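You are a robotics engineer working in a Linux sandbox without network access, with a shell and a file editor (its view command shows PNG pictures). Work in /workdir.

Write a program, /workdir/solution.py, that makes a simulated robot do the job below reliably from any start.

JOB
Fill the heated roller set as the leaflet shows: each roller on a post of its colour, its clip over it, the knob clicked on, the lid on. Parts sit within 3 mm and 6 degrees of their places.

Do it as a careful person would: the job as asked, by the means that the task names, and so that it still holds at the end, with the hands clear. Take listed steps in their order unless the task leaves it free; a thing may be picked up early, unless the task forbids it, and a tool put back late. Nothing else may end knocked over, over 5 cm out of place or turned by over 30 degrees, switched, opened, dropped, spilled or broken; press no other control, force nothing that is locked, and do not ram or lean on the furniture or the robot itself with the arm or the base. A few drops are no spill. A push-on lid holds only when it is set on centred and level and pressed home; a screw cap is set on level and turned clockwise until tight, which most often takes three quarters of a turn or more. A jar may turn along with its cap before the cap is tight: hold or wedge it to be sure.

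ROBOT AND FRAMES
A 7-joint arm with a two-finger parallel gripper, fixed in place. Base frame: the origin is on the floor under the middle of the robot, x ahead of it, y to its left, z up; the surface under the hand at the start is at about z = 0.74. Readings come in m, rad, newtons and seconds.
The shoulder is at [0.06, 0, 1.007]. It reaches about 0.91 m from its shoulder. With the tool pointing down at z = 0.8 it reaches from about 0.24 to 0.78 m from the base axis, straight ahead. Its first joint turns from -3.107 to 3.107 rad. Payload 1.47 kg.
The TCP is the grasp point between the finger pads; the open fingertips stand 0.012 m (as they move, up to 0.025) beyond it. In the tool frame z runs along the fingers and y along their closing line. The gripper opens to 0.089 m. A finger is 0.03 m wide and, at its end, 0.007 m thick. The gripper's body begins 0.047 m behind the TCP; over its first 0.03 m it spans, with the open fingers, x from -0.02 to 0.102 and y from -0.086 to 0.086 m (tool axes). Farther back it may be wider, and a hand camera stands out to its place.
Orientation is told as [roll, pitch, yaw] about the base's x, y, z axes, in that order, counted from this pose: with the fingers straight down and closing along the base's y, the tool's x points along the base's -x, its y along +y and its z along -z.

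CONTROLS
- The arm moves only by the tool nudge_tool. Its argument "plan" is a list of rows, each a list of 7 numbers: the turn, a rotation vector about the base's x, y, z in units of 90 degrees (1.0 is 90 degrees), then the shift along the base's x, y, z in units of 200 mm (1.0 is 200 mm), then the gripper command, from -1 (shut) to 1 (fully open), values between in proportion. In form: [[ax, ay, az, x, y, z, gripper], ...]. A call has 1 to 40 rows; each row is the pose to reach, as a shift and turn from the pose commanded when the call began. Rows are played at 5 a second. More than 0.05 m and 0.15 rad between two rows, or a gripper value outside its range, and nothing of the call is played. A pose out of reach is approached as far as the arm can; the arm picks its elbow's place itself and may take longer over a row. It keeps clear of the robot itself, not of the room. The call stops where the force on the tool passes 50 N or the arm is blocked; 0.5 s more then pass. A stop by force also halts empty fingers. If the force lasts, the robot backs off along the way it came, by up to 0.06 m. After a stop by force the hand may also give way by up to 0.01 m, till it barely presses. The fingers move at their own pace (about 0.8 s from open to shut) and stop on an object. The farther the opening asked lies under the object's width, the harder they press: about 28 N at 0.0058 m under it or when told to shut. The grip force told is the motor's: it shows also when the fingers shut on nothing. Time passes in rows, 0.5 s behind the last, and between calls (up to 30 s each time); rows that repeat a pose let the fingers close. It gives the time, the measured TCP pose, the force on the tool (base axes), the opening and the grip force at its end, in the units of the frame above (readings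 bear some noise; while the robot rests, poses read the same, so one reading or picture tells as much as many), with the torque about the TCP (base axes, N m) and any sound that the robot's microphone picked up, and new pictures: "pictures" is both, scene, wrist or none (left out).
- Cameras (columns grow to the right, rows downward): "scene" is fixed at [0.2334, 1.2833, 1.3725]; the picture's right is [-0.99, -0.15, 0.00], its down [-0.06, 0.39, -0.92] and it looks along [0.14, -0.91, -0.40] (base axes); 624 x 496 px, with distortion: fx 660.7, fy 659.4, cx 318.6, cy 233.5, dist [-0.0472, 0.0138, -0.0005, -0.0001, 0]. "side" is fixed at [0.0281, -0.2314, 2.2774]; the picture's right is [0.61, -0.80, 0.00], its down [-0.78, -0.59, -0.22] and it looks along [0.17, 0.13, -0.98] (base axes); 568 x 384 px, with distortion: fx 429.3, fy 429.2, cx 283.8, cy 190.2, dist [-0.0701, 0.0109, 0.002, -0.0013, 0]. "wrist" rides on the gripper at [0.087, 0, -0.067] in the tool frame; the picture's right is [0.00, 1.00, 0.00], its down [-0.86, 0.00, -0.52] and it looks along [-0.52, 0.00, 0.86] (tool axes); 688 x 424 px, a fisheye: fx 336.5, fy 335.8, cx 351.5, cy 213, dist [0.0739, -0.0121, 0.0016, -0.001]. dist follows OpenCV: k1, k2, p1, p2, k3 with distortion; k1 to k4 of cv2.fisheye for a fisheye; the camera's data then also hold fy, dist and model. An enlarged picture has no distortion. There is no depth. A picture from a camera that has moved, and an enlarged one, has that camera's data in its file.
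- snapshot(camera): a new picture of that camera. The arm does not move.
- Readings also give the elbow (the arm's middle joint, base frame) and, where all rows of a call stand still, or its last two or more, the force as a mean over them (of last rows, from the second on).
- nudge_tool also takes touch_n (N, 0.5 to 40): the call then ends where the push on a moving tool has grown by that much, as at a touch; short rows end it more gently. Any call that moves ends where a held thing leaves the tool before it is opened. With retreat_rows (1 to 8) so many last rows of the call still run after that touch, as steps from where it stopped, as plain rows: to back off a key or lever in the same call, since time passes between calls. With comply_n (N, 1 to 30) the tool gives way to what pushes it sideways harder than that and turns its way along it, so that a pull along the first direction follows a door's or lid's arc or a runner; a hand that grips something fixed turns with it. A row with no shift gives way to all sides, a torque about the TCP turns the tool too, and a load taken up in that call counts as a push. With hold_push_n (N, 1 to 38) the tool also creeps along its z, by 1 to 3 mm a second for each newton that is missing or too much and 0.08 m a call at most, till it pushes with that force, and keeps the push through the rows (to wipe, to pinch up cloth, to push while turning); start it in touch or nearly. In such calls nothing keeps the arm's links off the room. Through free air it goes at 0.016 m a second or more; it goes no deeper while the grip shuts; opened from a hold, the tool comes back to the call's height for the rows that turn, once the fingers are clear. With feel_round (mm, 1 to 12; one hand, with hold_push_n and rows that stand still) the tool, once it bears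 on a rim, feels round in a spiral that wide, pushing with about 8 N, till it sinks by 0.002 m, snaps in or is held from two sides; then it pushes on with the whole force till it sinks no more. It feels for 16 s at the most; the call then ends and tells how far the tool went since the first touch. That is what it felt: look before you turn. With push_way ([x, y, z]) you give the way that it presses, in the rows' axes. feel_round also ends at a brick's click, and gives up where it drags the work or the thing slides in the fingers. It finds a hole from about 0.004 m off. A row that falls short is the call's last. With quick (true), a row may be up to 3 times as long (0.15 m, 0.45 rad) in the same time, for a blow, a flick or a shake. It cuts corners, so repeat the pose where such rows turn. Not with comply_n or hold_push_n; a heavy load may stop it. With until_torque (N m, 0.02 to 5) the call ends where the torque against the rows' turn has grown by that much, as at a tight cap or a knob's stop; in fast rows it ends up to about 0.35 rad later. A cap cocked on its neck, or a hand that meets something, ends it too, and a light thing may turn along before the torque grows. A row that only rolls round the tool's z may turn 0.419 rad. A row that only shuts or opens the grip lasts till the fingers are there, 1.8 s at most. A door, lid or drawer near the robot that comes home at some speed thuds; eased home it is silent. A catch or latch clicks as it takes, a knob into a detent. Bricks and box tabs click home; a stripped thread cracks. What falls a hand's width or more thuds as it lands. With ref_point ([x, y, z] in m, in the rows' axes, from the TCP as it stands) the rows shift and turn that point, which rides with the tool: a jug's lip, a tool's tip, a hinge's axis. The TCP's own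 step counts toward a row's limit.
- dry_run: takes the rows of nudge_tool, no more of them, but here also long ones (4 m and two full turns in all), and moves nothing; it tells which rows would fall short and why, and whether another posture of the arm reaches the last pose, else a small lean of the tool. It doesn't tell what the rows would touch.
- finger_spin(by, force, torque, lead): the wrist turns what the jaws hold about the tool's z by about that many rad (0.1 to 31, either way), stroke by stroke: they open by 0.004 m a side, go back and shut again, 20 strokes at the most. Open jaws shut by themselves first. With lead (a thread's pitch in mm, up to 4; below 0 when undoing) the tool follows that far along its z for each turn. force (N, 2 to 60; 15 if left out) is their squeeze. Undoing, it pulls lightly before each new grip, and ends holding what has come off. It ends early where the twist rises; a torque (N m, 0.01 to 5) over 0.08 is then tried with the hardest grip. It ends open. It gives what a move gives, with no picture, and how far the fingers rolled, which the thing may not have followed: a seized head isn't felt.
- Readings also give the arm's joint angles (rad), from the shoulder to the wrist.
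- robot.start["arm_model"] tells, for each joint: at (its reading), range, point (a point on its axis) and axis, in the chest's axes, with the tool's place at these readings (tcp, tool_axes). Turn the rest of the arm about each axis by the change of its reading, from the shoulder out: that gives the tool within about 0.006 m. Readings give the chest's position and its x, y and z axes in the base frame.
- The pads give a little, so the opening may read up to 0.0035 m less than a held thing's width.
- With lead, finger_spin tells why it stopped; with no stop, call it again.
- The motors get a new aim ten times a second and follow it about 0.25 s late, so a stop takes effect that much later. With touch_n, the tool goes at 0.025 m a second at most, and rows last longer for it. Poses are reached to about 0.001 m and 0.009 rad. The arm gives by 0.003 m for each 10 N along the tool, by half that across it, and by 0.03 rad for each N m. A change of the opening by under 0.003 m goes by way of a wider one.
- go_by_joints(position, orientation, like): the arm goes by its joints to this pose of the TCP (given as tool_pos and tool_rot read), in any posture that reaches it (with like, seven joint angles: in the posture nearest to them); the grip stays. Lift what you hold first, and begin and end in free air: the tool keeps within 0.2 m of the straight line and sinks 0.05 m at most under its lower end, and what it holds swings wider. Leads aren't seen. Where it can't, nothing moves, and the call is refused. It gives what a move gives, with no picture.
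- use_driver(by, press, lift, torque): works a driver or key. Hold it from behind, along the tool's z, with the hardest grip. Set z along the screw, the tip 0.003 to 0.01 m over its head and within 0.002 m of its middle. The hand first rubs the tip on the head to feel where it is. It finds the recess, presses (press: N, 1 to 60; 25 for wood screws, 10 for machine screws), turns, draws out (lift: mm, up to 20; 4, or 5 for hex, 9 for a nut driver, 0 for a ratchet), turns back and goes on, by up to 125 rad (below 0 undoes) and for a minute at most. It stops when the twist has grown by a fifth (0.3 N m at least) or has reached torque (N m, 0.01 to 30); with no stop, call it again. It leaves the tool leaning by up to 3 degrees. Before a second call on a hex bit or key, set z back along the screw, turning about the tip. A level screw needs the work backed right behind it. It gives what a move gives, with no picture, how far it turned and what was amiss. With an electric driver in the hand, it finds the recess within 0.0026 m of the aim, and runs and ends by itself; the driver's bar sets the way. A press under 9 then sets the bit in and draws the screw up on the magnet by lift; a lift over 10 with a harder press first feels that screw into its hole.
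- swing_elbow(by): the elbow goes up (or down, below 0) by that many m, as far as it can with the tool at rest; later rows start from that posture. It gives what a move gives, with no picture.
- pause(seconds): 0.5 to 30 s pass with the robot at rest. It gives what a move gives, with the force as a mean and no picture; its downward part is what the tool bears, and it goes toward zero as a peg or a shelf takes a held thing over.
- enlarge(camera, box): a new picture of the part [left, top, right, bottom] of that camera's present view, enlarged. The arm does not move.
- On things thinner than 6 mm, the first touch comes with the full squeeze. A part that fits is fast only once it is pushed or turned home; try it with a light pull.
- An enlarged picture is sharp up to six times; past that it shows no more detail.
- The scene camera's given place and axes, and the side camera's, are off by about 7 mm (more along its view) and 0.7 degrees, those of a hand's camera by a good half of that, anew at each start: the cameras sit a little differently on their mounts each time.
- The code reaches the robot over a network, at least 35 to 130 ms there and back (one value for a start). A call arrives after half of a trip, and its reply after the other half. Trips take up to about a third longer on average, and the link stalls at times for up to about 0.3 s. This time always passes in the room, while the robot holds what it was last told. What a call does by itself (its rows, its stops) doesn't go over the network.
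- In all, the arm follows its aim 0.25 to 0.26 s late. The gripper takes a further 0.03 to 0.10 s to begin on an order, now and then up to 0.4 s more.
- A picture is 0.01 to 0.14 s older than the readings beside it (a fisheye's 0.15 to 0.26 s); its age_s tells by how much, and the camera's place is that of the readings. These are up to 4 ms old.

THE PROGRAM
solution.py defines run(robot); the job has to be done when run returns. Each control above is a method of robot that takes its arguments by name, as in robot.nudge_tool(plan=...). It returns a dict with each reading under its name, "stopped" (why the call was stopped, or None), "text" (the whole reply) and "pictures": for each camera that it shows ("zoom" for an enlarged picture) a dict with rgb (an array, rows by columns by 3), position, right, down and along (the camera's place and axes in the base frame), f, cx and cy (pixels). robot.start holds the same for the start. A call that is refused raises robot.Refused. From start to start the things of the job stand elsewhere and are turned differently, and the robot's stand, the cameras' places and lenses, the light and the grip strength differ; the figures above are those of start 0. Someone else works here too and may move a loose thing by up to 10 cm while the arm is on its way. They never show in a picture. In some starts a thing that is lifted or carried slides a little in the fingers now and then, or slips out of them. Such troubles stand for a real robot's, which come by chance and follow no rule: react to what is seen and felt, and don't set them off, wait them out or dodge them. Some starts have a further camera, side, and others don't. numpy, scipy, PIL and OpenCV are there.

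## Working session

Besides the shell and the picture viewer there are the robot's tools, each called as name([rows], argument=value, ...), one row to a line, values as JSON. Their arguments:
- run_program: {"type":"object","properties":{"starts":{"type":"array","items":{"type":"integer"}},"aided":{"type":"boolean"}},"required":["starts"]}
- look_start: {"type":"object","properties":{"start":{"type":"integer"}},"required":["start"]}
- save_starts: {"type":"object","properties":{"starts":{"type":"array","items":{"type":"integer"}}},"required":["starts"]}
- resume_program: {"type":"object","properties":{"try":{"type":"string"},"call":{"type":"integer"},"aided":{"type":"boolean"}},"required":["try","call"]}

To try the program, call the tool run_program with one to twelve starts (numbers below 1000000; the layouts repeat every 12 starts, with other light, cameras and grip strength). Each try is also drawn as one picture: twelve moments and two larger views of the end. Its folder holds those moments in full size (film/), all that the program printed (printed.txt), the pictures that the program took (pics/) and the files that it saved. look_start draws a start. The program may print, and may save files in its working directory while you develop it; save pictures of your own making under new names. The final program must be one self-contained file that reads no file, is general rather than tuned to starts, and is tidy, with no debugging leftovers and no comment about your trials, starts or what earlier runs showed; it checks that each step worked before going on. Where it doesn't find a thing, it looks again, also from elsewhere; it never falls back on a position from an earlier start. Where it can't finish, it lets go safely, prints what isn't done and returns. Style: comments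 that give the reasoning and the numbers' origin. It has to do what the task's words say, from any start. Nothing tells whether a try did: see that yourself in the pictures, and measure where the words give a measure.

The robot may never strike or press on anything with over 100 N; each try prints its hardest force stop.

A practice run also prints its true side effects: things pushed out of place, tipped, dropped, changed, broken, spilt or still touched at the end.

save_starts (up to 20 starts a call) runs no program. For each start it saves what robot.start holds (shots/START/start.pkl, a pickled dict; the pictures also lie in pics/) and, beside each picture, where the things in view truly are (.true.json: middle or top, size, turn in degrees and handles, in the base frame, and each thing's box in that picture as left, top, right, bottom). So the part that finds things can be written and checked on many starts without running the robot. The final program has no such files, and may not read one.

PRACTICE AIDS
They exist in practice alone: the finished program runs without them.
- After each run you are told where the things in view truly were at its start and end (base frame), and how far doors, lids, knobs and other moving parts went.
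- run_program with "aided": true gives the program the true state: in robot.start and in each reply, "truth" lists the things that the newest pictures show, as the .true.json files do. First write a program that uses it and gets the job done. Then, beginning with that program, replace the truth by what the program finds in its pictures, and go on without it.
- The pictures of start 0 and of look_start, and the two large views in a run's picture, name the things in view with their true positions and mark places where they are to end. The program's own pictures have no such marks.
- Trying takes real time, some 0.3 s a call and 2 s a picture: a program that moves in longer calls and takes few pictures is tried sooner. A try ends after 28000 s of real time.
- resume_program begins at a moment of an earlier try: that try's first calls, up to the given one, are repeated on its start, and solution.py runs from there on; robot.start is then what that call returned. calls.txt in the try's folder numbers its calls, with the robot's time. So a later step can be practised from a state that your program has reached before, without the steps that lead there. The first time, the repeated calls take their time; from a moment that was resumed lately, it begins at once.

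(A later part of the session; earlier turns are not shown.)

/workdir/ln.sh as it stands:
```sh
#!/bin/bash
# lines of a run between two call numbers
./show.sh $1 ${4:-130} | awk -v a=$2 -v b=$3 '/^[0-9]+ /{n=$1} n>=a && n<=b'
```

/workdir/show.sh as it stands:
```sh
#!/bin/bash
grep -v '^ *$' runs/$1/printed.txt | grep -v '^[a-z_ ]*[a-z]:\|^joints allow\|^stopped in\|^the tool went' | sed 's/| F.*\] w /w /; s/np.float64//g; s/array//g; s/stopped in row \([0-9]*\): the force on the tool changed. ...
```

```bash
cd /workdir && ./ln.sh 040_start10 307 520 150 | head -110; ls runs/040_start10/pics | sed -n 1,5p; cat u48.py | head -30
```

```text
307 469.1 landing ((4.96), None, ([0.562, 0.179, 0.776])) w 0.0412 
307 469.1 via [ 0.75  1.    0.02  0.76 -0.62  1.86  0.37] w 0.0412 
312 478.0 in hand [-1.8 -0.1  0. ] [ 0.1 -0.4  0.5] 0.65 w 0.0412 
313 484.7 lowered [ 0.4 -0.1 -0.5] thudthudthud w 0.0412 TOUCH
315 488.0 PICK purple clip [0.562 0.179 0.776] tilt 0 hand 0 cost 1.19 0.058 w 0.0574 
315 488.0 via [ 0.58  0.59 -0.05  1.39 -0.43  1.63  0.48] w 0.0574 
322 501.6 look [0.4 1.2 0.6] [ 0.1 -0.1  0.6] 0.72 w 0.0574 
323 503.9 down [0.  0.4 0.3] w 0.0574 
324 505.6 shut [-0.4  0.3  0.7] 0.0416 w 0.041 
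325 507.2 landing ((0.94), (0.06), ([ 0.551, -0.155,  0.816])) w 0.041 
   heater [0.56 0.34] -2.6 0.89
329 510.4 in hand [-1.   0.  -0.7] [-0.   0.1  0.3] 0.89 w 0.041 
330 514.7 lowered [ 0.8 -1.7 25. ] thudthudthud w 0.041 TOUCH
331 525.8 felt [-3.1 -3.  23.4] thudthudthud w 0.041 stopped in row 6: it sank and bears again, or is held from two sides; the commanded pose is now t
332 526.9 landing ((0.9), (0.06), ([ 0.551, -0.155,  0.816])) w 0.041 
   heater [ 0.61 -0.5 ] -5.3 0.89
336 529.1 in hand [-0. -0.  0.] [ 0.  -0.1 -0. ] 0.9 w 0.041 
337 531.9 lowered [ 0.8  0.1 61.3] thudthudthud w 0.041 TOUCH
338 542.9 felt [ 0.5 -2.2 24.3] thudthudthud w 0.041 stopped in row 6: it sank and bears again, or is held from two sides; the commanded pose is now t
339 544.0 landing ((3.03), None, ([0.547, 0.284, 0.776])) w 0.041 
342 547.1 in hand [-0.3  0.1  0. ] [-0.1 -1.5 -0.1] 0.88 w 0.041 
343 553.7 lowered [-0.   0.  -0.3] thudthudthud w 0.041 TOUCH
   heater [ 0.74 -0.25] -4.7 0.99
   ring [-2.9  5.6  5.   0.  -0. ] -131.5 120
   heater [-0.1  -0.24] 0.1 0.99
   ring [-0.2 13.8 -0.6  6.4 -2.7] -60.1 71
   heater [ 0.19 -0.22] 0.6 0.98
   ring [-8.7 13.3  5.   0.  -0. ] -149.5 103
360 574.3 inspected purple clip 0.0 False w 0.0889 
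   heater [0.06 0.06] -0.8 0.98
   ring [-7.8  0.1  1.5 -3.3 -1.3] 16.0 90
   heater [-0.36  0.3 ] -0.2 0.91
   ring [-7.5  0.1  1.5 -3.4 -1.2] 17.0 95
   heater [-0.26 -0.26] 0.3 0.98
   ring [-7.6  0.1  1.5 -3.3 -1.5] 11.6 86
373 590.1 inspected purple clip 0.06 False w 0.0889 
373 590.1 PICK purple clip [0.547 0.284 0.776] tilt 0 hand 0 cost 1.15 0.058 w 0.0889 
378 600.9 look [1.2 1.2 0.6] [ 0.1 -0.2 -0.1] 0.79 w 0.0578 
379 603.4 down [ 0.6  0.  -0.3] w 0.0578 
380 605.0 shut [ 0.6 -0.1 -0.3] 0.0416 w 0.0408 
381 606.7 landing ((2.03), (0.0), ([ 0.55 , -0.096,  0.816])) w 0.0408 
   heater [0.22 0.41] 0.8 1.0
385 610.4 in hand [-4.  -0.   0.3] [ 0.  -3.8 -0.6] 0.94 w 0.0408 
386 614.4 lowered [ 1.1  2.  32.9] thudthudthud w 0.0408 TOUCH
387 631.7 felt [ 3.9  8.6 25.5] thudthudthud w 0.0408 
388 633.6 landing ((2.01), (0.0), ([ 0.55 , -0.096,  0.816])) w 0.0408 
   heater [0.25 0.25] 1.0 1.0
392 635.8 in hand [-0.2  0.  -0. ] [-0.  -0.5  0.1] 0.93 w 0.0408 
393 639.4 lowered [-2.4  0.2 34.4] thudthudthud w 0.0408 TOUCH
394 648.5 felt [-4.3  8.6 28.3] thudthudthud w 0.0408 stopped in row 6: it sank and bears again, or is held from two sides; the commanded pose is now 
395 649.7 landing ((3.03), None, ([0.547, 0.284, 0.776])) w 0.0408 
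398 652.6 in hand [ 0.1  0.1 -0.2] [-0.1 -0.1 -0.2] 0.83 w 0.0408 
399 659.2 lowered [ 0.4 -0.1  0.1] thudthudthud w 0.0408 TOUCH
   heater [0.5  0.16] -0.2 0.99
   ring [-0.2 13.9 -0.5  6.  -4. ] -81.5 64
   heater [-0.01 -0.05] 0.5 1.0
   ring [-7.  13.8  5.   0.  -0. ] -149.8 101
   heater [-0.3  -0.16] 0.4 0.99
   ring [-2.2  2.1  5.  -0.  -0. ] -54.0 120
415 677.5 inspected purple clip 0.0 False w 0.089 
   heater [0.27 0.12] -0.8 0.98
   ring [-7.5  0.1  1.6 -3.1 -1.7] 23.5 103
   heater [0.08 0.01] -0.3 0.98
   ring [-7.6  0.2  1.5 -3.3 -1.4] 22.5 94
   heater [-0.16  0.23] 0.3 0.95
   ring [-0.1  7.   1.4 -3.6  1. ] 164.0 98
427 691.1 inspected purple clip 0.06 False w 0.089 
427 691.1 PICK purple clip [0.547 0.284 0.776] tilt 0 hand 0 cost 1.1 0.058 w 0.089 
433 702.6 look [0.9 0.9 0.3] [ 0.1 -0.1 -0.5] 0.84 w 0.0582 
434 705.0 down [-0.7 -0.4 -0. ] w 0.0582 
435 706.7 shut [-0.1 -1.2 -0.2] 0.0416 w 0.0413 
436 708.2 landing ((2.14), (0.06), ([ 0.55 , -0.156,  0.816])) w 0.0413 
   heater [-0.06  0.05] -0.0 0.9
440 712.1 in hand [-1.1 -0.1  0.7] [-0.   0.2 -0.8] 0.85 w 0.0413 
441 714.8 lowered [ 1.7  1.7 61.8] thudthudthud w 0.0413 TOUCH
442 720.6 felt [ 0.8 -1.1 24.8] thudthudthud w 0.0413 stopped in row 6: it sank and bears again, or is held from two sides; the commanded pose is now 
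443 722.6 landing ((0.91), (0.06), ([ 0.55 , -0.156,  0.816])) w 0.0413 
   heater [-0.18 -0.09] 0.0 0.89
447 724.8 in hand [-0.   0.1 -0.1] [-0.1 -1.6 -0. ] 0.9 w 0.0413 
448 729.0 lowered [-0.7 -2.1 23.7] thudthudthud w 0.0413 TOUCH
449 736.7 felt [-3.8 -2.8 23.4] thudthudthud w 0.0413 stopped in row 6: it sank and bears again, or is held from two sides; the commanded pose is now 
450 737.8 landing ((3.03), None, ([0.547, 0.284, 0.776])) w 0.0413 
453 741.1 in hand [-0.2 -0.   0.1] [-0.1 -0.3  0.2] 0.86 w 0.0413 
454 747.5 lowered [ 0.9 -0.4  0.8] thudthudthud w 0.0413 TOUCH
   heater [ 0.46 -1.21] -7.3 0.98
   ring [-0.2 13.8 -0.3  5.7 -4. ] -83.7 64
   heater [ 0.08 -0.26] 0.0 0.99
   ring [-7.6 13.8  5.   0.  -0. ] -143.3 117
   heater [-0.01  0.01] 0.5 0.98
   ring [-7.8  0.1 -2.   8.5 -0.9] -129.9 83
470 767.3 inspected purple clip 0.0 False w 0.0888 
   heater [-0.05  0.15] -0.9 0.97
   ring [-7.7  0.1  1.4 -3.4 -1.4] 16.0 94
   heater [0.15 0.09] -0.4 0.97
   ring [-7.7  0.2  1.4 -3.4 -1.5] 28.3 119
   heater [0.13 0.26] 0.1 0.98
   ring [-7.3  0.1  1.2 -3.6 -1.4] 16.6 100
482 779.3 inspected purple clip 0.06 False w 0.0888 
482 779.3 PICK purple clip [0.548 0.284 0.777] tilt 0 hand 0 cost 1.1 0.058 w 0.0888 
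488 791.0 look [ 0.7 -4.6 -0.6] [0.2 0.2 0. ] 0.77 w 0.0579 
489 793.5 down [-0.8  0.4 -0.3] w 0.0579 
490 795.2 shut [-0.9  0.4 -0.3] 0.0416 w 0.0412 
491 796.7 landing ((2.03), (0.0), ([ 0.549, -0.097,  0.816])) w 0.0412 
   heater [-0.33 -0.31] 0.8 1.0
495 799.9 in hand [-0.9  0.   0.4] [-0.   0.1  0.2] 0.91 w 0.0412 
496 803.7 lowered [ 0.8  0.2 34.8] thudthudthud w 0.0412 TOUCH
497 820.6 felt [ 5.4  9.5 27.7] thudthudthud w 0.0412 stopped in row 6: it sank and bears again, or is held from two sides; the commanded pose is now 
498 821.8 landing ((0.91), (0.06), ([ 0.549, -0.157,  0.816])) w 0.0412 
   heater [-0.36 -0.13] -0.0 0.89
502 824.1 in hand [-0.1  0.   0. ] [-0.  -1.4  0.1] 0.85 w 0.0412 
000_scene.json
000_scene.png
000_side.json
000_side.png
000_wrist.json
from u46 import *
C=pickle.load(open('deck.pkl','rb')); ims=[]; cache={}
for i in eval(sys.argv[1]):
    run,call=C[i][:2]; st,T,t=state(C[i])
    if run not in cache: cache={run:logs.load(f'runs/{run}/log.pkl')}
    L=cache[run]; cam=Camera(L[0][3]['pictures']['wrist'],meas(L[0][3])); cal=[r for n,name,kw,r,dt in L if name=='note' and kw=='cal'][0]; cam.error=Pose(cal[1],cal[2])
    V=[View(logs.pic(r['pictures']['wrist']),cam,0.089) for n,name,kw,r,dt in L if name=='snapshot' and call<n<call+22][:4]
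    v=best_views(V,t.pose.p)[0]; u=v.project(t.pose.p); im=np.clip(255*(v.rgb[:,:,::-1]/np.percentile(v.rgb,99.5))**0.7,0,255).astype(np.uint8)
    im=cv2.resize(cv2.getRectSubPix(im,(160,160),tuple(u)),(320,320),interpolation=cv2.INTER_CUBIC); cv2.putText(im,str(i),(5,25),0,0.8,(0,255,255),2); ims.append(im)
while len(ims)%4: ims.append(ims[0]*0)
cv2.imwrite('v/a.png',np.vstack([np.hstack(ims[i:i+4]) for i in range(0,len(ims),4)]))
```

```bash
cd /workdir && ls runs/040_start10/pics | grep png | awk -F_ '$1>=164 && $1<=236' | tr '\n' ' '; cat mont.py
```

```text
168_zoom.png 174_zoom.png 187_zoom.png 192_zoom.png 196_wrist.png 199_wrist.png 202_wrist.png 206_wrist.png 211_zoom.png 220_wrist.png 223_wrist.png 226_wrist.png 230_wrist.png 235_zoom.png import sys,cv2,numpy as np
def mont(ims,cols,out=None,h=None,gain=None):
    if h: ims=[cv2.resize(i,None,fx=h/i.shape[0],fy=h/i.shape[0],interpolation=cv2.INTER_AREA if h<i.shape[0] else cv2.INTER_CUBIC) for i in ims]
    H=max(i.shape[0] for i in ims);W=max(i.shape[1] for i in ims)
    rows=(len(ims)+cols-1)//cols
    o=np.zeros((rows*H,cols*W,3),np.uint8)
    for k,i in enumerate(ims):
        if gain: i=np.clip(i*float(gain),0,255).astype(np.uint8)
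        o[k//cols*H:k//cols*H+i.shape[0],k%cols*W:k%cols*W+i.shape[1]]=i
    if out: cv2.imwrite(out,o)
    return o
if __name__=='__main__':
    out,cols,h,gain=sys.argv[1],int(sys.argv[2]),int(sys.argv[3]),float(sys.argv[4])
    ims=[]
    for f in sys.argv[5:]:
        i=cv2.imread(f); cv2.putText(i,f.split('/')[-1][:-4],(5,20),0,0.6,(0,255,255),1); ims.append(i)
    mont(ims,cols,out,h or None,gain)
```

```bash
cd /workdir && d=runs/040_start10/pics; python mont.py v/a.png 4 330 1.3 $d/{168,174,187,192,211,235}_zoom.png $d/{196,223}_wrist.png; ls $d | grep zoom.png | awk -F_ '$1>=236 && $1<=460' | tr '\n' ' '
```

```text
245_zoom.png 249_zoom.png 258_zoom.png 264_zoom.png 289_zoom.png 298_zoom.png 307_zoom.png 308_zoom.png 316_zoom.png 342_zoom.png 351_zoom.png 361_zoom.png 369_zoom.png 376_zoom.png 383_zoom.png 392_zoom.png 393_zoom.png 396_zoom.png 397_zoom.png 401_zoom.png 402_zoom.png 405_zoom.png 406_zoom.png 409_zoom.png 410_zoom.png 415_zoom.png 416_zoom.png 421_zoom.png 428_zoom.png 436_zoom.png 442_zoom.png 451_zoom.png 452_zoom.png 455_zoom.png 456_zoom.png 459_zoom.png 460_zoom.png 
```

View /workdir/v/a.png

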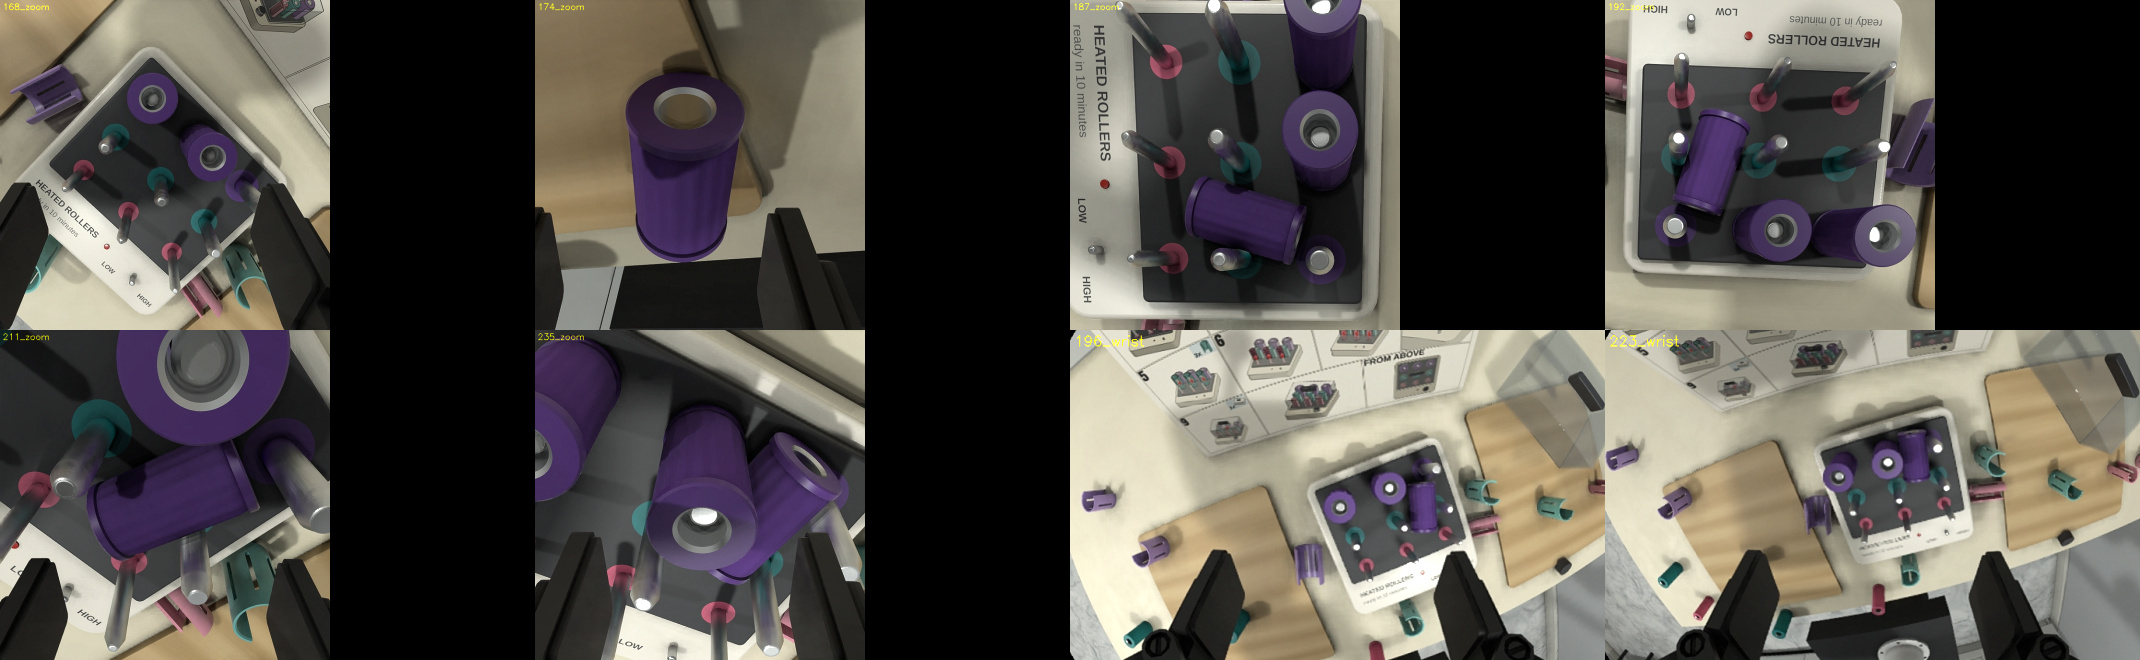

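```bash
cd /workdir && cat src/d_world.py
```

```text
# ---------------------------------------------------------------- the heater

def spot_heater(view, centre, span, height, yaws):
    """Searches one view, redrawn as from above, for the heater's pattern: three rows of colour on a
    dark deck with a light rim. Gives the best pose and its score, 1 at most."""
    cell = 0.003
    ground = lattice([*(centre[:2] - span - 0.15), height], [*(centre[:2] + span + 0.15), height], cell)[:, :, 0]
    pixels = view.project(ground)
    seen = view.shows(pixels)
    maps = {c: (sample(view.map("filled" if c in COLOURS else "mask", c), pixels) * seen).astype(np.float32)
            for c in COLOURS + ("slate",)}
    maps["deck"] = np.minimum(sum(maps.values()), 1)
    maps["rim"] = (seen - maps["deck"]).astype(np.float32)
    patch = lattice([-0.15, -0.15, 0], [0.15, 0.15, 0], cell)[:, :, 0]
    best = (-1.0, None)
    for yaw in yaws:
        local = patch @ turn(yaw * UP)
        from_deck = DECK.distance(local * [1, 1, 0] + DECK.pose.p * UP)
        shapes = {c: np.any([d.distance(local) < 0.001 for d in DISCS if d.colour == c], 0) for c in COLOURS}
        shapes["deck"] = from_deck < 0
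        shapes["rim"] = (from_deck > 0.003) & (BODY.distance(local * [1, 1, 0] + BODY.pose.p * UP) < 0)
        score = 1.0
        for name, shape in shapes.items():
            share = cv2.matchTemplate(maps[name], (shape / shape.sum()).astype(np.float32), cv2.TM_CCORR)
            score = score * np.maximum(share, 0) ** (1 / 3 if name in COLOURS else 1)
        i, j = np.unravel_index(score.argmax(), score.shape)
        if score[i, j] > best[0]:
            best = (float(score[i, j]), Pose(turn(yaw * UP), ground[i + len(patch) // 2, j + len(patch) // 2]))
    return best[::-1]


def placed(pose, things):
    return [thing.at(pose @ thing.pose) for thing in things]


def calibrate(camera, heater, views):
    """The camera sits some millimetres off its told place. Seen from all sides, the heater's discs
    agree on one place only with the right correction: solve for both together."""
    own = []
    for view in views:
        pose, score = spot_heater(view, heater.p, 0.03, heater.p[2], yaw_of(heater) + np.arange(-2, 3) * 0.035)
        if score > 0.15:
            pose, support = refine(pose, DISCS, [view], (0.005, 0.003, 0.0015), LEVEL, placed(pose, POSTS))
            if support > 0.6:
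                own.append((view, pose))
    if len(own) < 3:
        return heater, np.inf
    slack = np.r_[LEVEL * [1, 1, 0.2, 1, 1, 1], [0.008] * 3, [0.012] * 3]
    for _ in range(2):
        found = []
        for view, pose in own:
            for mark in placed(pose, DISCS):
                points, planes, _ = find_outline(mark, view, 0.0012, placed(pose, POSTS))
                found.append((view, pose.into(points), planes @ view.pose.R))
        for reach in (0.2, 0.05, 0.005, 0.001, 0.001):
            A, b, left = np.diag(slack ** -2.0), np.zeros(12), []
            for view, local, planes in found:
                seen_from = view.pose.inverse() @ heater
                points, normals = seen_from.out(local), planes @ seen_from.R
                errors = (points * planes).sum(1)
                J = np.hstack([normals, np.cross(local, normals), -planes, -np.cross(points, planes)])
                weighted = J.T * edge_weights(errors, view, heater.p, reach)
                A, b = A + weighted @ J, b - weighted @ errors
                left.append(errors)
            step = np.linalg.solve(A, b)
            heater, camera.error = heater.nudged(step[:6]), camera.error.nudged(step[6:])
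        own = [(view, heater) for view, _ in own]
    return heater, float(np.median(np.abs(np.concatenate(left))))


# ---------------------------------------------------------------- the rest of the table

def find_leaflet(views, rng):
    """The leaflet leans on an easel. Its print, matched between views, gives points on its front.
    Gives a list with a block in its place, or an empty one."""
    finder, features = cv2.SIFT_create(1500), []
    for view in views:
        grey = cv2.normalize(cv2.cvtColor(view.rgb, cv2.COLOR_RGB2GRAY), None, 0, 255, cv2.NORM_MINMAX)
        keys, descriptors = finder.detectAndCompute(grey, view.map("clear"))
        if len(keys) > 2:
            features.append((view.pose.p, view.rays([key.pt for key in keys]), descriptors))
    points = [np.empty((0, 3))]
    for i, (eye_a, rays_a, descriptors_a) in enumerate(features):
        for eye_b, rays_b, descriptors_b in features[i + 1:i + 3]:
            in_plane = np.abs(unit(np.cross(rays_a, eye_b - eye_a)) @ rays_b.T) < 0.004
            likeness = unit(descriptors_a) @ unit(descriptors_b).T
            a = np.flatnonzero((likeness * in_plane).max(1) > np.maximum(likeness.max(1) - 0.01, 0.85))
            u, v = rays_a[a], rays_b[(likeness * in_plane)[a].argmax(1)]
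            normal = np.cross(u, v)
            depth = (np.cross(eye_b - eye_a, v) * normal).sum(1) / ((normal ** 2).sum(1) + 1e-9)
            points.append(eye_a + depth[:, None] * u)
    points = np.concatenate(points)
    points = points[(np.abs(points[:, 2] - TABLE - 0.2) < 0.185) & (np.linalg.norm(points[:, :2], axis=1) < 1.3)]
    best = np.zeros(len(points), bool)
    for _ in range(1500 if len(points) > 30 else 0):
        a, b, c = points[rng.choice(len(points), 3, replace=False)]
        normal = unit(np.cross(b - a, c - a))
        on_plane = np.abs((points - a) @ normal) < 0.004
        if 0.1 < abs(normal[2]) < 0.85 and on_plane.sum() > best.sum():
            best = on_plane
    points = points[best]
    if len(points) < 30:
        return []
    points = points[cKDTree(points).query(points, 8)[0][:, -1] < 0.06]
    normal = np.linalg.svd(points - points.mean(0), full_matrices=False)[2][2]
    front = Pose(axes_from(normal * np.sign(normal[2]), UP), points.mean(0))
    across = front.into(points)[:, 0]
    foot = (TABLE - front.p[2]) / front.R[2, 1]
    middle = [(across.min() + across.max()) / 2, foot + LEAFLET.half[1], -LEAFLET.half[2]]
    return [Thing("leaflet", "white", LEAFLET, front @ Pose(p=middle))]


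def find_boards(views):
    """The height of the ground in each cell of the map: the table, or a board where it looks like
    wood. Red less blue is about 0.06 of the brightness on the table and 0.34 on wood."""
    ground = lattice([*MAP_LOW + 0.0015, TABLE + BOARD], [*MAP_HIGH - 0.001, TABLE + BOARD], 4 * CELL)[:, :, 0]
    votes = np.zeros(ground.shape[:2])
    for view in views:
        pixels, smooth = view.project(ground), view.map("smooth")
        warmth = (smooth[..., 0] - smooth[..., 2]) / (view.map("grey") + 12)
        bare = sum(view.map("mask", colour) for colour in COLOURS + ("dark",)) == 0
        votes += view.shows(pixels) * sample(np.sign(warmth - 0.21) * bare, pixels)
    wood = cv2.morphologyEx((votes > 0).astype(np.uint8), cv2.MORPH_OPEN, disc(3))
    wood = cv2.morphologyEx(wood, cv2.MORPH_CLOSE, disc(8))
    return np.float32(TABLE + BOARD * np.kron(wood, np.ones((4, 4), np.uint8)))


class Table:
    """What is known of the table: the heater with its filled seats, the loose parts, the rest."""

    def __init__(self, heater, views, rng):
        self.rng = rng
        self.leaflet, self.ground = find_leaflet(views, rng), find_boards(views)
        self.loose, self.filled = [], []
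        self.move_heater(heater)
        self.take_stock(views)
        self.level_places = self._level_places()

    def _level_places(self):
        """Points 0.035 clear of a board's edge. They lie among the things that stand on the table,
        and so on the table."""
        outline = np.concatenate([t.cloud() for t in self.loose + self.assembly[:1]])[:, :2].astype(np.float32)
        hull = cv2.convexHull(outline)
        places = lattice([*outline.min(0), 0], [*outline.max(0), 0], 0.015).reshape(-1, 3)
        places = places[[cv2.pointPolygonTest(hull, p[:2].tolist(), True) > 0.04 for p in places]]
        around = np.array([self.ground[cells(places + 0.035 * heading(a))] for a in np.arange(12) * np.pi / 6])
        places[:, 2] = around[0]
        return places[np.ptp(around, axis=0) < 0.001]

    def move_heater(self, pose):
        self.heater, self.assembly = pose, placed(pose, [BODY, DECK, SHAFT] + POSTS + self.filled)

    def mark(self, seat, filled):
        self.filled = [s for s in SEATS if (filled if s is seat else s in self.filled)]
        self.move_heater(self.heater)

    def seated(self, seat):
        """The part as it would sit on this seat."""
        return seat.at(self.heater @ seat.pose)

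    def things(self):
        return self.leaflet + self.assembly + self.loose

    def others(self, thing=None):
        """All that may hide a thing, or be taken for it."""
        return [t for t in self.assembly + self.loose + placed(self.heater, DISCS) if t is not thing and t.kind != "deck"]

    def free_seats(self, part):
        """The seats for such a part that are empty and, for a clip, have their roller."""
        rollers = [tuple(seat.pose.p[:2]) for seat in self.filled]
        return [seat for seat in SEATS if seat.like(part) and seat not in self.filled
                and (seat.kind != "clip" or tuple(seat.pose.p[:2]) in rollers)]

    def missing(self, part):
        """How many such parts are unaccounted for."""
        return sum(map(part.like, SEATS)) - sum(map(part.like, self.filled + self.loose))

    def strays(self):
        """The rollers and clips that have fallen onto the deck and stayed there."""
        return [thing for thing in self.loose if thing.colour in COLOURS
                and DECK.distance(self.heater.into(thing.pose.p) * [1, 1, 0]) < 0.01]

    def neighbours(self, thing):
        """The parts within 0.05 of a thing that could be lifted away, the nearest first."""
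        uppermost = {tuple(t.pose.p[:2].round(3)): t for t in self.assembly if t.colour in COLOURS}
        gaps = {t: t.whole()[-1].distance(thing.cloud()).min() for t in [*self.loose, *uppermost.values()] if t is not thing}
        return sorted((t for t in gaps if gaps[t] < 0.05), key=gaps.get)

    def take_away(self, thing):
        """Strikes a part off, whether loose or seated."""
        if thing in self.loose:
            self.loose.remove(thing)
        else:
            self.mark(min(filter(thing.like, self.filled), key=lambda seat: self.seated(seat).distance(thing.pose.p)), False)

    def lid_is_off(self):
        """On the table or a board, the lid's handle is under 0.1 high."""
        return any(thing.kind == "lid" and thing.pose.p[2] < TABLE + 0.11 for thing in self.loose)

    def strike_off(self, views, centre, radius):
        """Takes the parts round a point off the list unless these views show them in their places, for
        a falling part may have pushed them. Gives those of them that may be there all the same."""
        doubted = []
        for thing in [t for t in self.loose if np.linalg.norm((t.pose.p - centre)[:2]) < radius]:
            showing, others = best_views(views, thing.pose.p), self.others(thing)
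            marked, unmarked = coverage(thing, showing[:3], others)
            if marked + unmarked > 60 and marked < unmarked:
                print("   gone", thing, np.round(thing.pose.p, 3), marked, unmarked)  #D
                self.loose.remove(thing)
            elif thing.colour in COLOURS:
                seen = settle(thing, showing, others)
                if seen.match < 0.4 or np.linalg.norm(seen.pose.p - thing.pose.p) > 0.005:
                    print("   doubted", thing, np.round(thing.pose.p, 3), round(seen.match, 2))  #D
                    self.loose.remove(thing)
                    doubted.append(thing)
        return doubted

    def _free_space(self, centre, radius):
        """Layer by layer, the points round a place where a loose part could be."""
        low, high = np.maximum(centre[:2] - radius, MAP_LOW), np.minimum(centre[:2] + radius, MAP_HIGH)
        floor = lattice([*low, 0], [*high, 0], 0.006).reshape(-1, 3)
        floor = floor[(np.linalg.norm((floor - centre)[:, :2], axis=1) < radius) & (np.linalg.norm(floor, axis=1) > 0.2)]
        for height in np.arange(0.008, 0.141, 0.006):
            layer = floor + (TABLE + height) * UP
            layer = layer[self.assembly[0].distance(layer) > 0.003]
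            for leaflet in self.leaflet:
                local = leaflet.pose.into(layer)
                layer = layer[(local[:, 2] > 0.014) | (np.abs(local[:, 0]) > LEAFLET.half[0])]
            yield layer.astype(np.float32)

    def take_stock(self, views, centre=np.zeros(3), radius=1.05):
        """Looks in these views, round a point, for all the parts that are unaccounted for."""
        doubted = self.strike_off(views, centre, radius - 0.05)
        grid, body = np.concatenate(list(self._free_space(centre, radius))), self.assembly[0]
        wanted = {(seat.kind, seat.colour) for seat in SEATS if self.missing(seat) > 0}
        clouds = occupied(views, sorted({colour for _, colour in wanted}), grid, self.others())
        searches = [(colour, ("roller", "clip"), clouds[colour]) for colour in COLOURS if colour in clouds]
        if ("lid", "dark") in wanted:
            searches.append(("dark", ("lid",), clouds["dark"][np.abs(clouds["dark"][:, 2] - TABLE - 0.095) < 0.018]))
        if ("knob", "dark") in wanted:
            dark = clouds["dark"]  # on the table or the panel: the deck is as dark as the knob
            on_panel = (body.distance(dark) < 0.03) & (self.heater.into(dark)[:, 1] < -DECK.shape.half[1])
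            searches.append(("dark", ("knob",), dark[(dark[:, 2] < TABLE + 0.035) | on_panel]))
        for colour, kinds, points in searches:
            for thing in sorted(explain(views, colour, kinds, points, self.others(), self.rng), key=lambda t: -t.match):
                print("   saw", thing, np.round(thing.pose.p, 4), round(np.degrees(thing.tilt())), round(thing.match, 2), self.missing(thing))  #D
                if self.missing(thing) > 0 and thing.match > 0.5 * (colour == "dark"):  # shadows rate up to 0.4
                    self.loose.append(thing)
        for thing in doubted:
            if self.missing(thing) > 0 and not thing.overlaps(self.loose):
                print("   kept", thing, np.round(thing.pose.p, 3))  #D
                self.loose.append(thing)

    def fit_heater(self, views, held=None):
        """The heater's pose by its deck and its bare discs, or None if it isn't near where it was."""
        covered = [tuple(seat.pose.p[:2]) for seat in self.filled]
        pieces = [DECK] + [mark for mark in DISCS if tuple(mark.pose.p[:2]) not in covered]
        others = [t for t in self.others() if t.kind not in ("body", "disc")] + placed(views[0].tool, [held] * bool(held))
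        pose, support = refine(self.heater, pieces, views, (0.005, 0.003, 0.0015, 0.001), ON_TABLE, others)
        print("   heater", np.round(self.heater.into(pose.p)[:2] * 1e3, 2), round(wrap(yaw_of(pose) - yaw_of(self.heater)) * 1e3, 1), round(support, 2))  #D
        return pose if support > 0.6 else None
```

```bash
cd /workdir && cat src/e_plan.py
```

```text
# ---------------------------------------------------------------- room for the hand

CELL = 0.001
MAP_LOW, MAP_HIGH = np.array([-0.4, -1.06]), np.array([1.12, 1.06])  # all that the arm can reach
MARGINS = (0.0015, 0.003, 0.006, 0.012)
CRAMPED = (np.inf, 2.0, 0.8, 0.1, 0.0)  # the cost of a pose, by how many of the margins it keeps
CRUISE = TABLE + 0.145  # the lowest point of hand and load on the way: 0.035 over rollers on their posts


def cells(points):
    last = np.round((MAP_HIGH - MAP_LOW) / CELL) - 1
    return tuple(np.clip(np.rint((points[:, :2] - MAP_LOW) / CELL), 0, last).astype(int).T)


def relief_of(thing):
    """A thing's top as seen from above, once for each margin, and its window in the map."""
    if thing.relief is None:
        pieces = thing.whole()
        cloud = np.concatenate([piece.cloud() for piece in pieces])
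        (i0, i1), (j0, j1) = cells(np.array([cloud.min(0) - 0.015, cloud.max(0) + 0.015]))
        top = cloud[:, 2].max()
        points = lattice([*MAP_LOW + CELL * np.array([i0, j0]), top], [*MAP_LOW + CELL * np.array([i1, j1]), top], CELL)
        heights = np.zeros(points.shape[:2], np.float32)
        points, falling = points.reshape(-1, 3), np.arange(heights.size)
        while len(falling):
            gap = np.min([piece.distance(points[falling]) for piece in pieces], 0)
            heights.flat[falling[gap < 0.0003]] = points[falling[gap < 0.0003], 2]
            points[falling, 2] -= np.maximum(gap, 0.001)
            falling = falling[(gap >= 0.0003) & (points[falling, 2] > cloud[:, 2].min())]
        layers = [cv2.dilate(heights, disc(int(margin / CELL + 0.01))) + margin for margin in MARGINS]
        thing.relief = np.s_[i0:i1 + 1, j0:j1 + 1], np.stack(layers, -1)
    return thing.relief


class Relief:
    """The heights of all that is on the table. What is above them can also be reached from above."""

    def __init__(self, ground, things):
        self.heights = np.repeat(ground[..., None] + np.float32(MARGINS[0]), len(MARGINS), -1)
        for thing in things:
            window, layers = relief_of(thing)
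            np.maximum(self.heights[window], layers, out=self.heights[window])

    def room(self, points):
        """How many of the margins these points keep."""
        return int((self.heights[cells(points)] < points[:, 2:]).all(0).sum())


@functools.lru_cache(None)
def hand_cloud(millimetres):
    """Points on the hand (tool frame) at this opening: close together on the fingers, and with
    3 mm to spare farther up, where its shape is known less well."""
    clouds = []
    for i, (centre, half) in enumerate(zip(*hand_boxes(millimetres / 1000))):
        spare, spacing = (0.0, 0.005 if i % 5 < 2 else 0.009) if i < FINGER_BOXES else (0.003, 0.013)
        cloud = Block(2 * (half + spare), spacing=spacing).cloud
        clouds.append(centre + np.unique(cloud, axis=0))
    return np.concatenate(clouds)


def bulk(opening, held=None):
    """Points on the hand and on what it holds (tool frame)."""
    return np.concatenate([hand_cloud(round(opening * 1000))] + [p.cloud() for p in (held.whole() if held else ())])


def aloft(pose, points):
    """This pose, raised till none of the points (tool frame) is under the cruising height."""
    return pose.shifted(UP * max(CRUISE - pose.out(points)[:, 2].min(), 0))


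BOWL = 0.068 * np.concatenate([np.sin(a) * heading(np.linspace(0, 6.28, int(2 + 18 * np.sin(a)))) - np.cos(a) * UP
                               for a in np.linspace(0, np.pi / 2, 5)])  # the links are about 0.1 thick


def underside(model, joints):
    """Points under the wrist and the forearm, which come low when the hand is tilted."""
    points = model.forward(joints)[1]
    centres = points[5] + np.array([0, 0.2, 0.4, 0.6])[:, None] * (points[3] - points[5])
    return (centres[:, None] + BOWL).reshape(-1, 3)


# ---------------------------------------------------------------- choosing grasps

# tool: its pose in the thing's frame. seat: None at a spot on the table. posture: the joint angles above it.
# rough: the pads aren't square to the thing, so it may turn between them.
Grasp = collections.namedtuple("Grasp", "cost tool width opening posture rough", defaults=[None] * 5)
Landing = collections.namedtuple("Landing", "cost pose seat posture", defaults=[None] * 3)
STEEPEST = np.radians(77)  # the most that the hand is tilted
LET_GO = 0.005  # how much wider than a part the fingers open between its neighbours on the heater
REGRASP = 3.0  # the cost of setting a part down to take it anew


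def awkwardness(R, shunned=()):
    """Tilting costs, and more so with the camera underneath, where it sees little. So does a turn of
    the hand that is like a `shunned` one, which has failed on this part."""
    return (np.arccos(np.clip(-R[2, 2], -1, 1)) ** 2 + max(-R[2, 0], 0)
            + sum(1.5 * (np.linalg.norm(R - old) < 0.6) for old in shunned))


def side_grasps(thing):
    """For each turn of the hand with the pads on the thing's sides: its cost, the width, and the
    tool's poses (thing's frame) at several depths, with their own costs."""
    length, up = thing.shape.length, thing.pose.R[2]
    spins = np.arange(4) * np.pi / 2 if thing.kind == "lid" else np.arange(24) * np.pi / 12
    if thing.kind != "lid" and thing.tilt() > 0.1:
        spins = np.r_[spins, np.arctan2(up[1], up[0]) + np.array([0, np.pi])]  # closing line level
    axis = np.arange(-length / 2, length / 2, 0.001)[:, None] * UP
    for lean in np.radians(np.arange(-165, 181, 15)):
        depths = []
        for along in (0.3, 0.17, 0.04, -0.04, -0.17, -0.3):
            for past in (0.012, 0.007, 0.003, -0.001):
                tip = Pose(tool_axes(0, lean), along * length * UP).nudged([0, 0, past, 0, 0, 0])
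                x, _, z = tip.into(axis).T
                contact = 0.001 * ((np.abs(x) < 0.0135) & (np.abs(z + 0.02) < 0.0175)).sum()
                end = np.sign(along)
                to_spare = (end * tip.out([[0.016, 0, 0], [-0.016, 0, 0]])[:, 2]).min() + length / 2
                if contact >= 0.007 and end * np.cos(lean) > -0.01 and to_spare > 0.0035:
                    depths.append((max(1 - contact / 0.021, 0) + 0.1 * (0.3 - abs(along)), tip))
        if thing.kind == "knob" and np.isclose(abs(np.cos(lean)), 0.5):
            # To turn it over: only so do the pads' corners clear the table both as it stands and as it lies.
            depths.append((0.8, Pose(tool_axes(0, lean), 0.022 * np.cos(lean) * UP).nudged([0, 0, 0.0055, 0, 0, 0])))
        if thing.kind == "knob" and abs(np.cos(lean)) < 0.3:  # to tip it from its side onto its bottom
            depths.append((0.8, Pose(tool_axes(0, lean), 0.008 * UP).nudged([0, 0, 0.006, 0, 0, 0])))
        depths.sort(key=lambda depth: depth[0])
        for spin in spins if depths else ():
            askew = np.arccos(abs(dict(clip=np.sin(spin), lid=np.cos(spin)).get(thing.kind, 1)))
            if thing.kind == "clip" and askew > 1.06:  # a pad would slip into the gap
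                continue
            width = 2 * thing.shape.half[0 if askew > 1.5 else 1]
            yield 1.5 * askew, width, Pose(turn(spin * UP)), depths


def end_grasps(thing):
    """The same with the pads on the two ends of a lying part, to get it out of a tight place."""
    if thing.tilt() < 1.2:
        return
    for end in (UP, -UP):
        R = axes_from([-1, 0, 0], end)
        depths = [(50 * (0.009 - past + abs(aside)), Pose(R, R @ [aside, 0, past]))
                  for aside in (0, 0.008, -0.008) for past in (0.009, 0.003)]
        for lean in np.radians(np.arange(-45, 46, 15)):
            yield 2.0, thing.shape.length, Pose(turn((np.arctan2(*thing.pose.R[2, 1::-1]) + lean) * UP)), depths


def rough_grasps(thing, shunned):
    """Cost, tool pose and width for every way to get the pads round a part at all: askew to it, off
    its middle, or on no more than its top 6 mm, which on a roller is over the posts' tops."""
    cloud = thing.cloud()
    heights = np.linspace(cloud[:, 2].min() + 0.005, cloud[:, 2].max() - 0.006, 6)
    for yaw, lean in itertools.product(np.radians(np.arange(0, 360, 10)), np.radians(np.arange(-45, 61, 15))):
        R = tool_axes(yaw, lean)
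        cost = awkwardness(R, shunned) + 2 * abs(np.sin(2 * angle_between(thing.pose.R[:, 2], R[:, 1])))
        corner = np.array([-0.016 * np.sign(lean), 0, 0.025])  # the pads' lowest one
        for height, aside in itertools.product(heights, (0, 0.006, -0.006, 0.012, -0.012, 0.02, -0.02)):
            pose = Pose(R, np.r_[thing.pose.p[:2], height] + aside * heading(yaw) - R @ corner)
            x, y, z = pose.into(cloud).T
            between, pinched = y[(np.abs(x) < 0.017) & (z < 0.026)], y[(np.abs(x) < 0.013) & (np.abs(z - 0.003) < 0.0165)]
            if len(pinched) and np.ptp(pinched) > 1.9 * thing.shape.radius:  # a mere cap of it would squirt out
                yield (cost + 50 * abs(aside) + 15 / len(pinched),
                       pose.nudged([0, (between.min() + between.max()) / 2, 0, 0, 0, 0]), np.ptp(between))


class Planner:
    """Chooses how to take a part and where to bring it, for the table as it is now."""

    def __init__(self, arm, table, without=None):
        self.model, self.joints, self.table = arm.model, arm.joints, table
        self.relief = Relief(table.ground, [thing for thing in table.things() if thing is not without])

    def spots(self):
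        """Places on the table to set a part down on, the roomiest first."""
        free = (self.relief.heights[::4, ::4, 0] < TABLE + BOARD + 0.004).astype(np.uint8)
        space = 4 * CELL * cv2.distanceTransform(free, cv2.DIST_L2, 5)
        places = self.table.level_places
        i, j = cells(places)
        away = np.linalg.norm((places - self.model.shoulder)[:, :2], axis=1)
        merit = np.minimum(space[i // 4, j // 4], 0.14) - 0.3 * np.abs(away - 0.48)
        spots = []
        for n in np.argsort(-merit):
            if 0.28 < away[n] < 0.67 and all(np.linalg.norm(places[n] - spot) > 0.07 for spot in spots):
                spots.append(places[n])
            if len(spots) == 6:
                break
        return spots

    def rate(self, pose, opening, held, joints):
        """What a tool pose costs for want of room and in travel from these joint angles, and its posture."""
        hand = bulk(opening)
        cost = CRAMPED[self.relief.room(pose.out(hand))]
        low = self.model.solve(pose) if cost < np.inf else None
        high = None if low is None else self.model.solve(aloft(pose, bulk(opening, held)), low)
        if high is None or self.relief.room(underside(self.model, low)) < 3:
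            return np.inf, None
        return cost + 0.04 * np.abs(high - joints).max() + 0.5 * max(abs(high[6]) - 2.5, 0), high

    def cheapest(self, landings, held, opening, joints, limit):
        best, tool = Landing(limit), held.pose.inverse()
        rated = [(landing.cost + awkwardness(landing.pose.R @ tool.R), landing) for landing in landings
                 if -(landing.pose.R @ tool.R)[2, 2] > np.cos(STEEPEST)]
        for cost, landing in sorted(rated, key=lambda pair: pair[0]):
            if cost >= best.cost:
                break
            if landing.seat is None:
                footprint = held.at(landing.pose.shifted(0.012 * UP)).whole()[-1].cloud()
                if self.relief.room(footprint) < len(MARGINS):
                    continue
            more, posture = self.rate(landing.pose @ tool, opening, held, joints)
            if cost + more < best.cost:
                best = landing._replace(cost=cost + more, posture=posture)
        return best if best.pose else None

    def on_heater(self, held):
        """The poses in which a held part is on one of its free seats."""
        closing = held.pose.R[1]
        if abs(closing[2]) > 0.5 or held.kind == "clip" and abs(closing[0]) < np.cos(0.56):
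            return []
        yaws = dict(clip=[0.0], lid=[0.0, np.pi]).get(held.kind, np.arange(16) * np.pi / 8)
        if held.kind in ("roller", "knob"):
            yaws = yaws - np.arctan2(closing[1], closing[0])
        ends = [np.eye(3)] if held.colour == "dark" else [np.eye(3), END_OVER_END]
        return [Landing(0.1 * (seat.pose.p[0] != 0), self.table.heater @ seat.pose @ Pose(end @ turn(yaw * UP)), seat)
                for seat in self.table.free_seats(held) for yaw in yaws for end in ends]

    def on_table(self, held):
        """The poses in which it rests at a free spot: on end if the hand can tilt so far, else lying."""
        rests = [(REGRASP, np.eye(3))] + [(REGRASP, END_OVER_END)] * (held.colour != "dark")
        if held.kind == "clip":  # it lies still only with its gap upward
            rests.append((2.4 * REGRASP, axes_from([0, -1, 0], UP).T))
        if held.kind == "knob":  # so squat a thing falls flat from any tilt under 59 degrees
            closing = unit(held.pose.R[1] * [1, 1, 0] + [1e-6, 0, 0])
            rests += [(1.3 * REGRASP, turn(np.radians(tilt) * closing)) for tilt in (-35, 35)]
        if held.kind != "lid":
            rests.append((3.5 * REGRASP, axes_from(-held.pose.R[2] * [1, 1, 0] + [1e-6, 0, 0], UP).T))
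        for cost, R in rests:
            height = -held.at(Pose(R)).whole()[-1].cloud()[:, 2].min()
            for n, spot in enumerate(self.spots):
                for yaw in np.arange(12) * np.pi / 6:
                    yield Landing(cost + 0.1 * n, Pose(turn(yaw * UP) @ R, spot + height * UP))

    def landing(self, held, width, joints=None, limit=np.inf, seats=True):
        """Where to bring a part that is held so (tool frame): a seat, or a spot for a new grasp."""
        joints = self.joints if joints is None else joints
        best = self.cheapest(self.on_heater(held), held, width + LET_GO, joints, limit) if seats else None
        limit = best.cost if best else limit
        if limit > REGRASP:
            best = self.cheapest(self.on_table(held), held, min(width + 0.016, OPEN), joints, limit) or best
        return best

    def grasp(self, thing, shunned=(), seats=True):
        """The grasp that costs least together with its landing, or None."""
        options = []
        for cost, width, spin, depths in itertools.chain(side_grasps(thing), end_grasps(thing)):
            R = thing.pose.R @ spin.R @ depths[0][1].R
            if -R[2, 2] > np.cos(STEEPEST) and abs(R[2, 1]) < 0.45:
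                options.append((cost + awkwardness(R, shunned), width, spin, depths))
        best, weighed = Grasp(np.inf), 0
        for cost, width, spin, depths in sorted(options, key=lambda option: option[0]):
            if cost >= best.cost or best.tool and weighed > 60:
                break
            fits = []
            for (shallow, tip), gap in itertools.product(depths, (0.016, 0.008)):
                if not fits or shallow + CRAMPED[3] < min(fits)[0]:
                    tool, opening = (spin @ tip).nudged([0, 0, -fingertip(width), 0, 0, 0]), min(width + gap, OPEN)
                    reaching = bulk(opening) + (fingertip(width) - fingertip(opening)) * UP
                    room = self.relief.room((thing.pose @ tool).out(reaching))
                    fits += [(shallow + CRAMPED[room], len(fits), shallow, tool, opening)] * (room > 0)
            if not fits or cost + min(fits)[0] >= best.cost:
                continue
            _, _, shallow, tool, opening = min(fits)
            held = thing.at(tool.inverse())
            more, posture = self.rate(thing.pose @ tool, opening, held, self.joints)
            cost += shallow + more
            if cost < best.cost:
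                weighed += 1
                landing = self.landing(held, width, posture, best.cost - cost, seats)
                if landing:
                    best = Grasp(cost + landing.cost, tool, width, opening, posture)
        return best if best.tool else None

    def rough_grasp(self, thing, shunned=()):
        """The best of the rough grasps that room and reach allow, or None. They clear the part by
        their opening, so it must be left out of the relief; nothing else may be between the fingers."""
        best = Grasp(np.inf)
        for cost, pose, width in sorted(rough_grasps(thing, shunned), key=lambda option: option[0]):
            for tight, gap in ((0.0, 0.012), (1.0, 0.005)):
                opening = min(width + gap, OPEN)
                if cost + tight < best.cost and all(self.relief.room(pose.out(bulk(shutting)))
                                                    for shutting in np.linspace(opening, thing.shape.least_width(), 4)):
                    more, posture = self.rate(pose, opening, thing.at(pose.inverse() @ thing.pose), self.joints)
                    if cost + tight + more < best.cost:
                        best = Grasp(cost + tight + more, thing.pose.inverse() @ pose, width, opening, posture, rough=True)
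        return best if best.tool else None

    def route(self, goal, points):
        """Postures to pass on the way to `goal`, so that these points (tool frame) stay clear: none,
        one that keeps the way from sagging, or ones with the hand drawn in and up."""
        start = self.joints
        middle = (start + goal) / 2
        level = self.model.solve(aloft(self.model.forward(middle)[0], points), middle)
        drawn_in = [np.r_[joints[0], -0.3, 0, 1.85, 0, 1.6, joints[6]] for joints in (start, goal)]
        for vias in ([], [middle if level is None else level], [(sum(drawn_in) / 2 + middle) / 2], drawn_in[:1], drawn_in[1:]):
            stops = [start, *vias, goal]
            postures = [a + (b - a) * s for a, b in zip(stops, stops[1:]) for s in np.linspace(0.06, 0.94, 14)]
            clouds = (self.model.forward(joints)[0].out(points) for joints in postures)
            if all(cloud[:, 2].min() > CRUISE - 0.018 and self.relief.room(cloud) == len(MARGINS) for cloud in clouds):
                return vias
        return drawn_in
```

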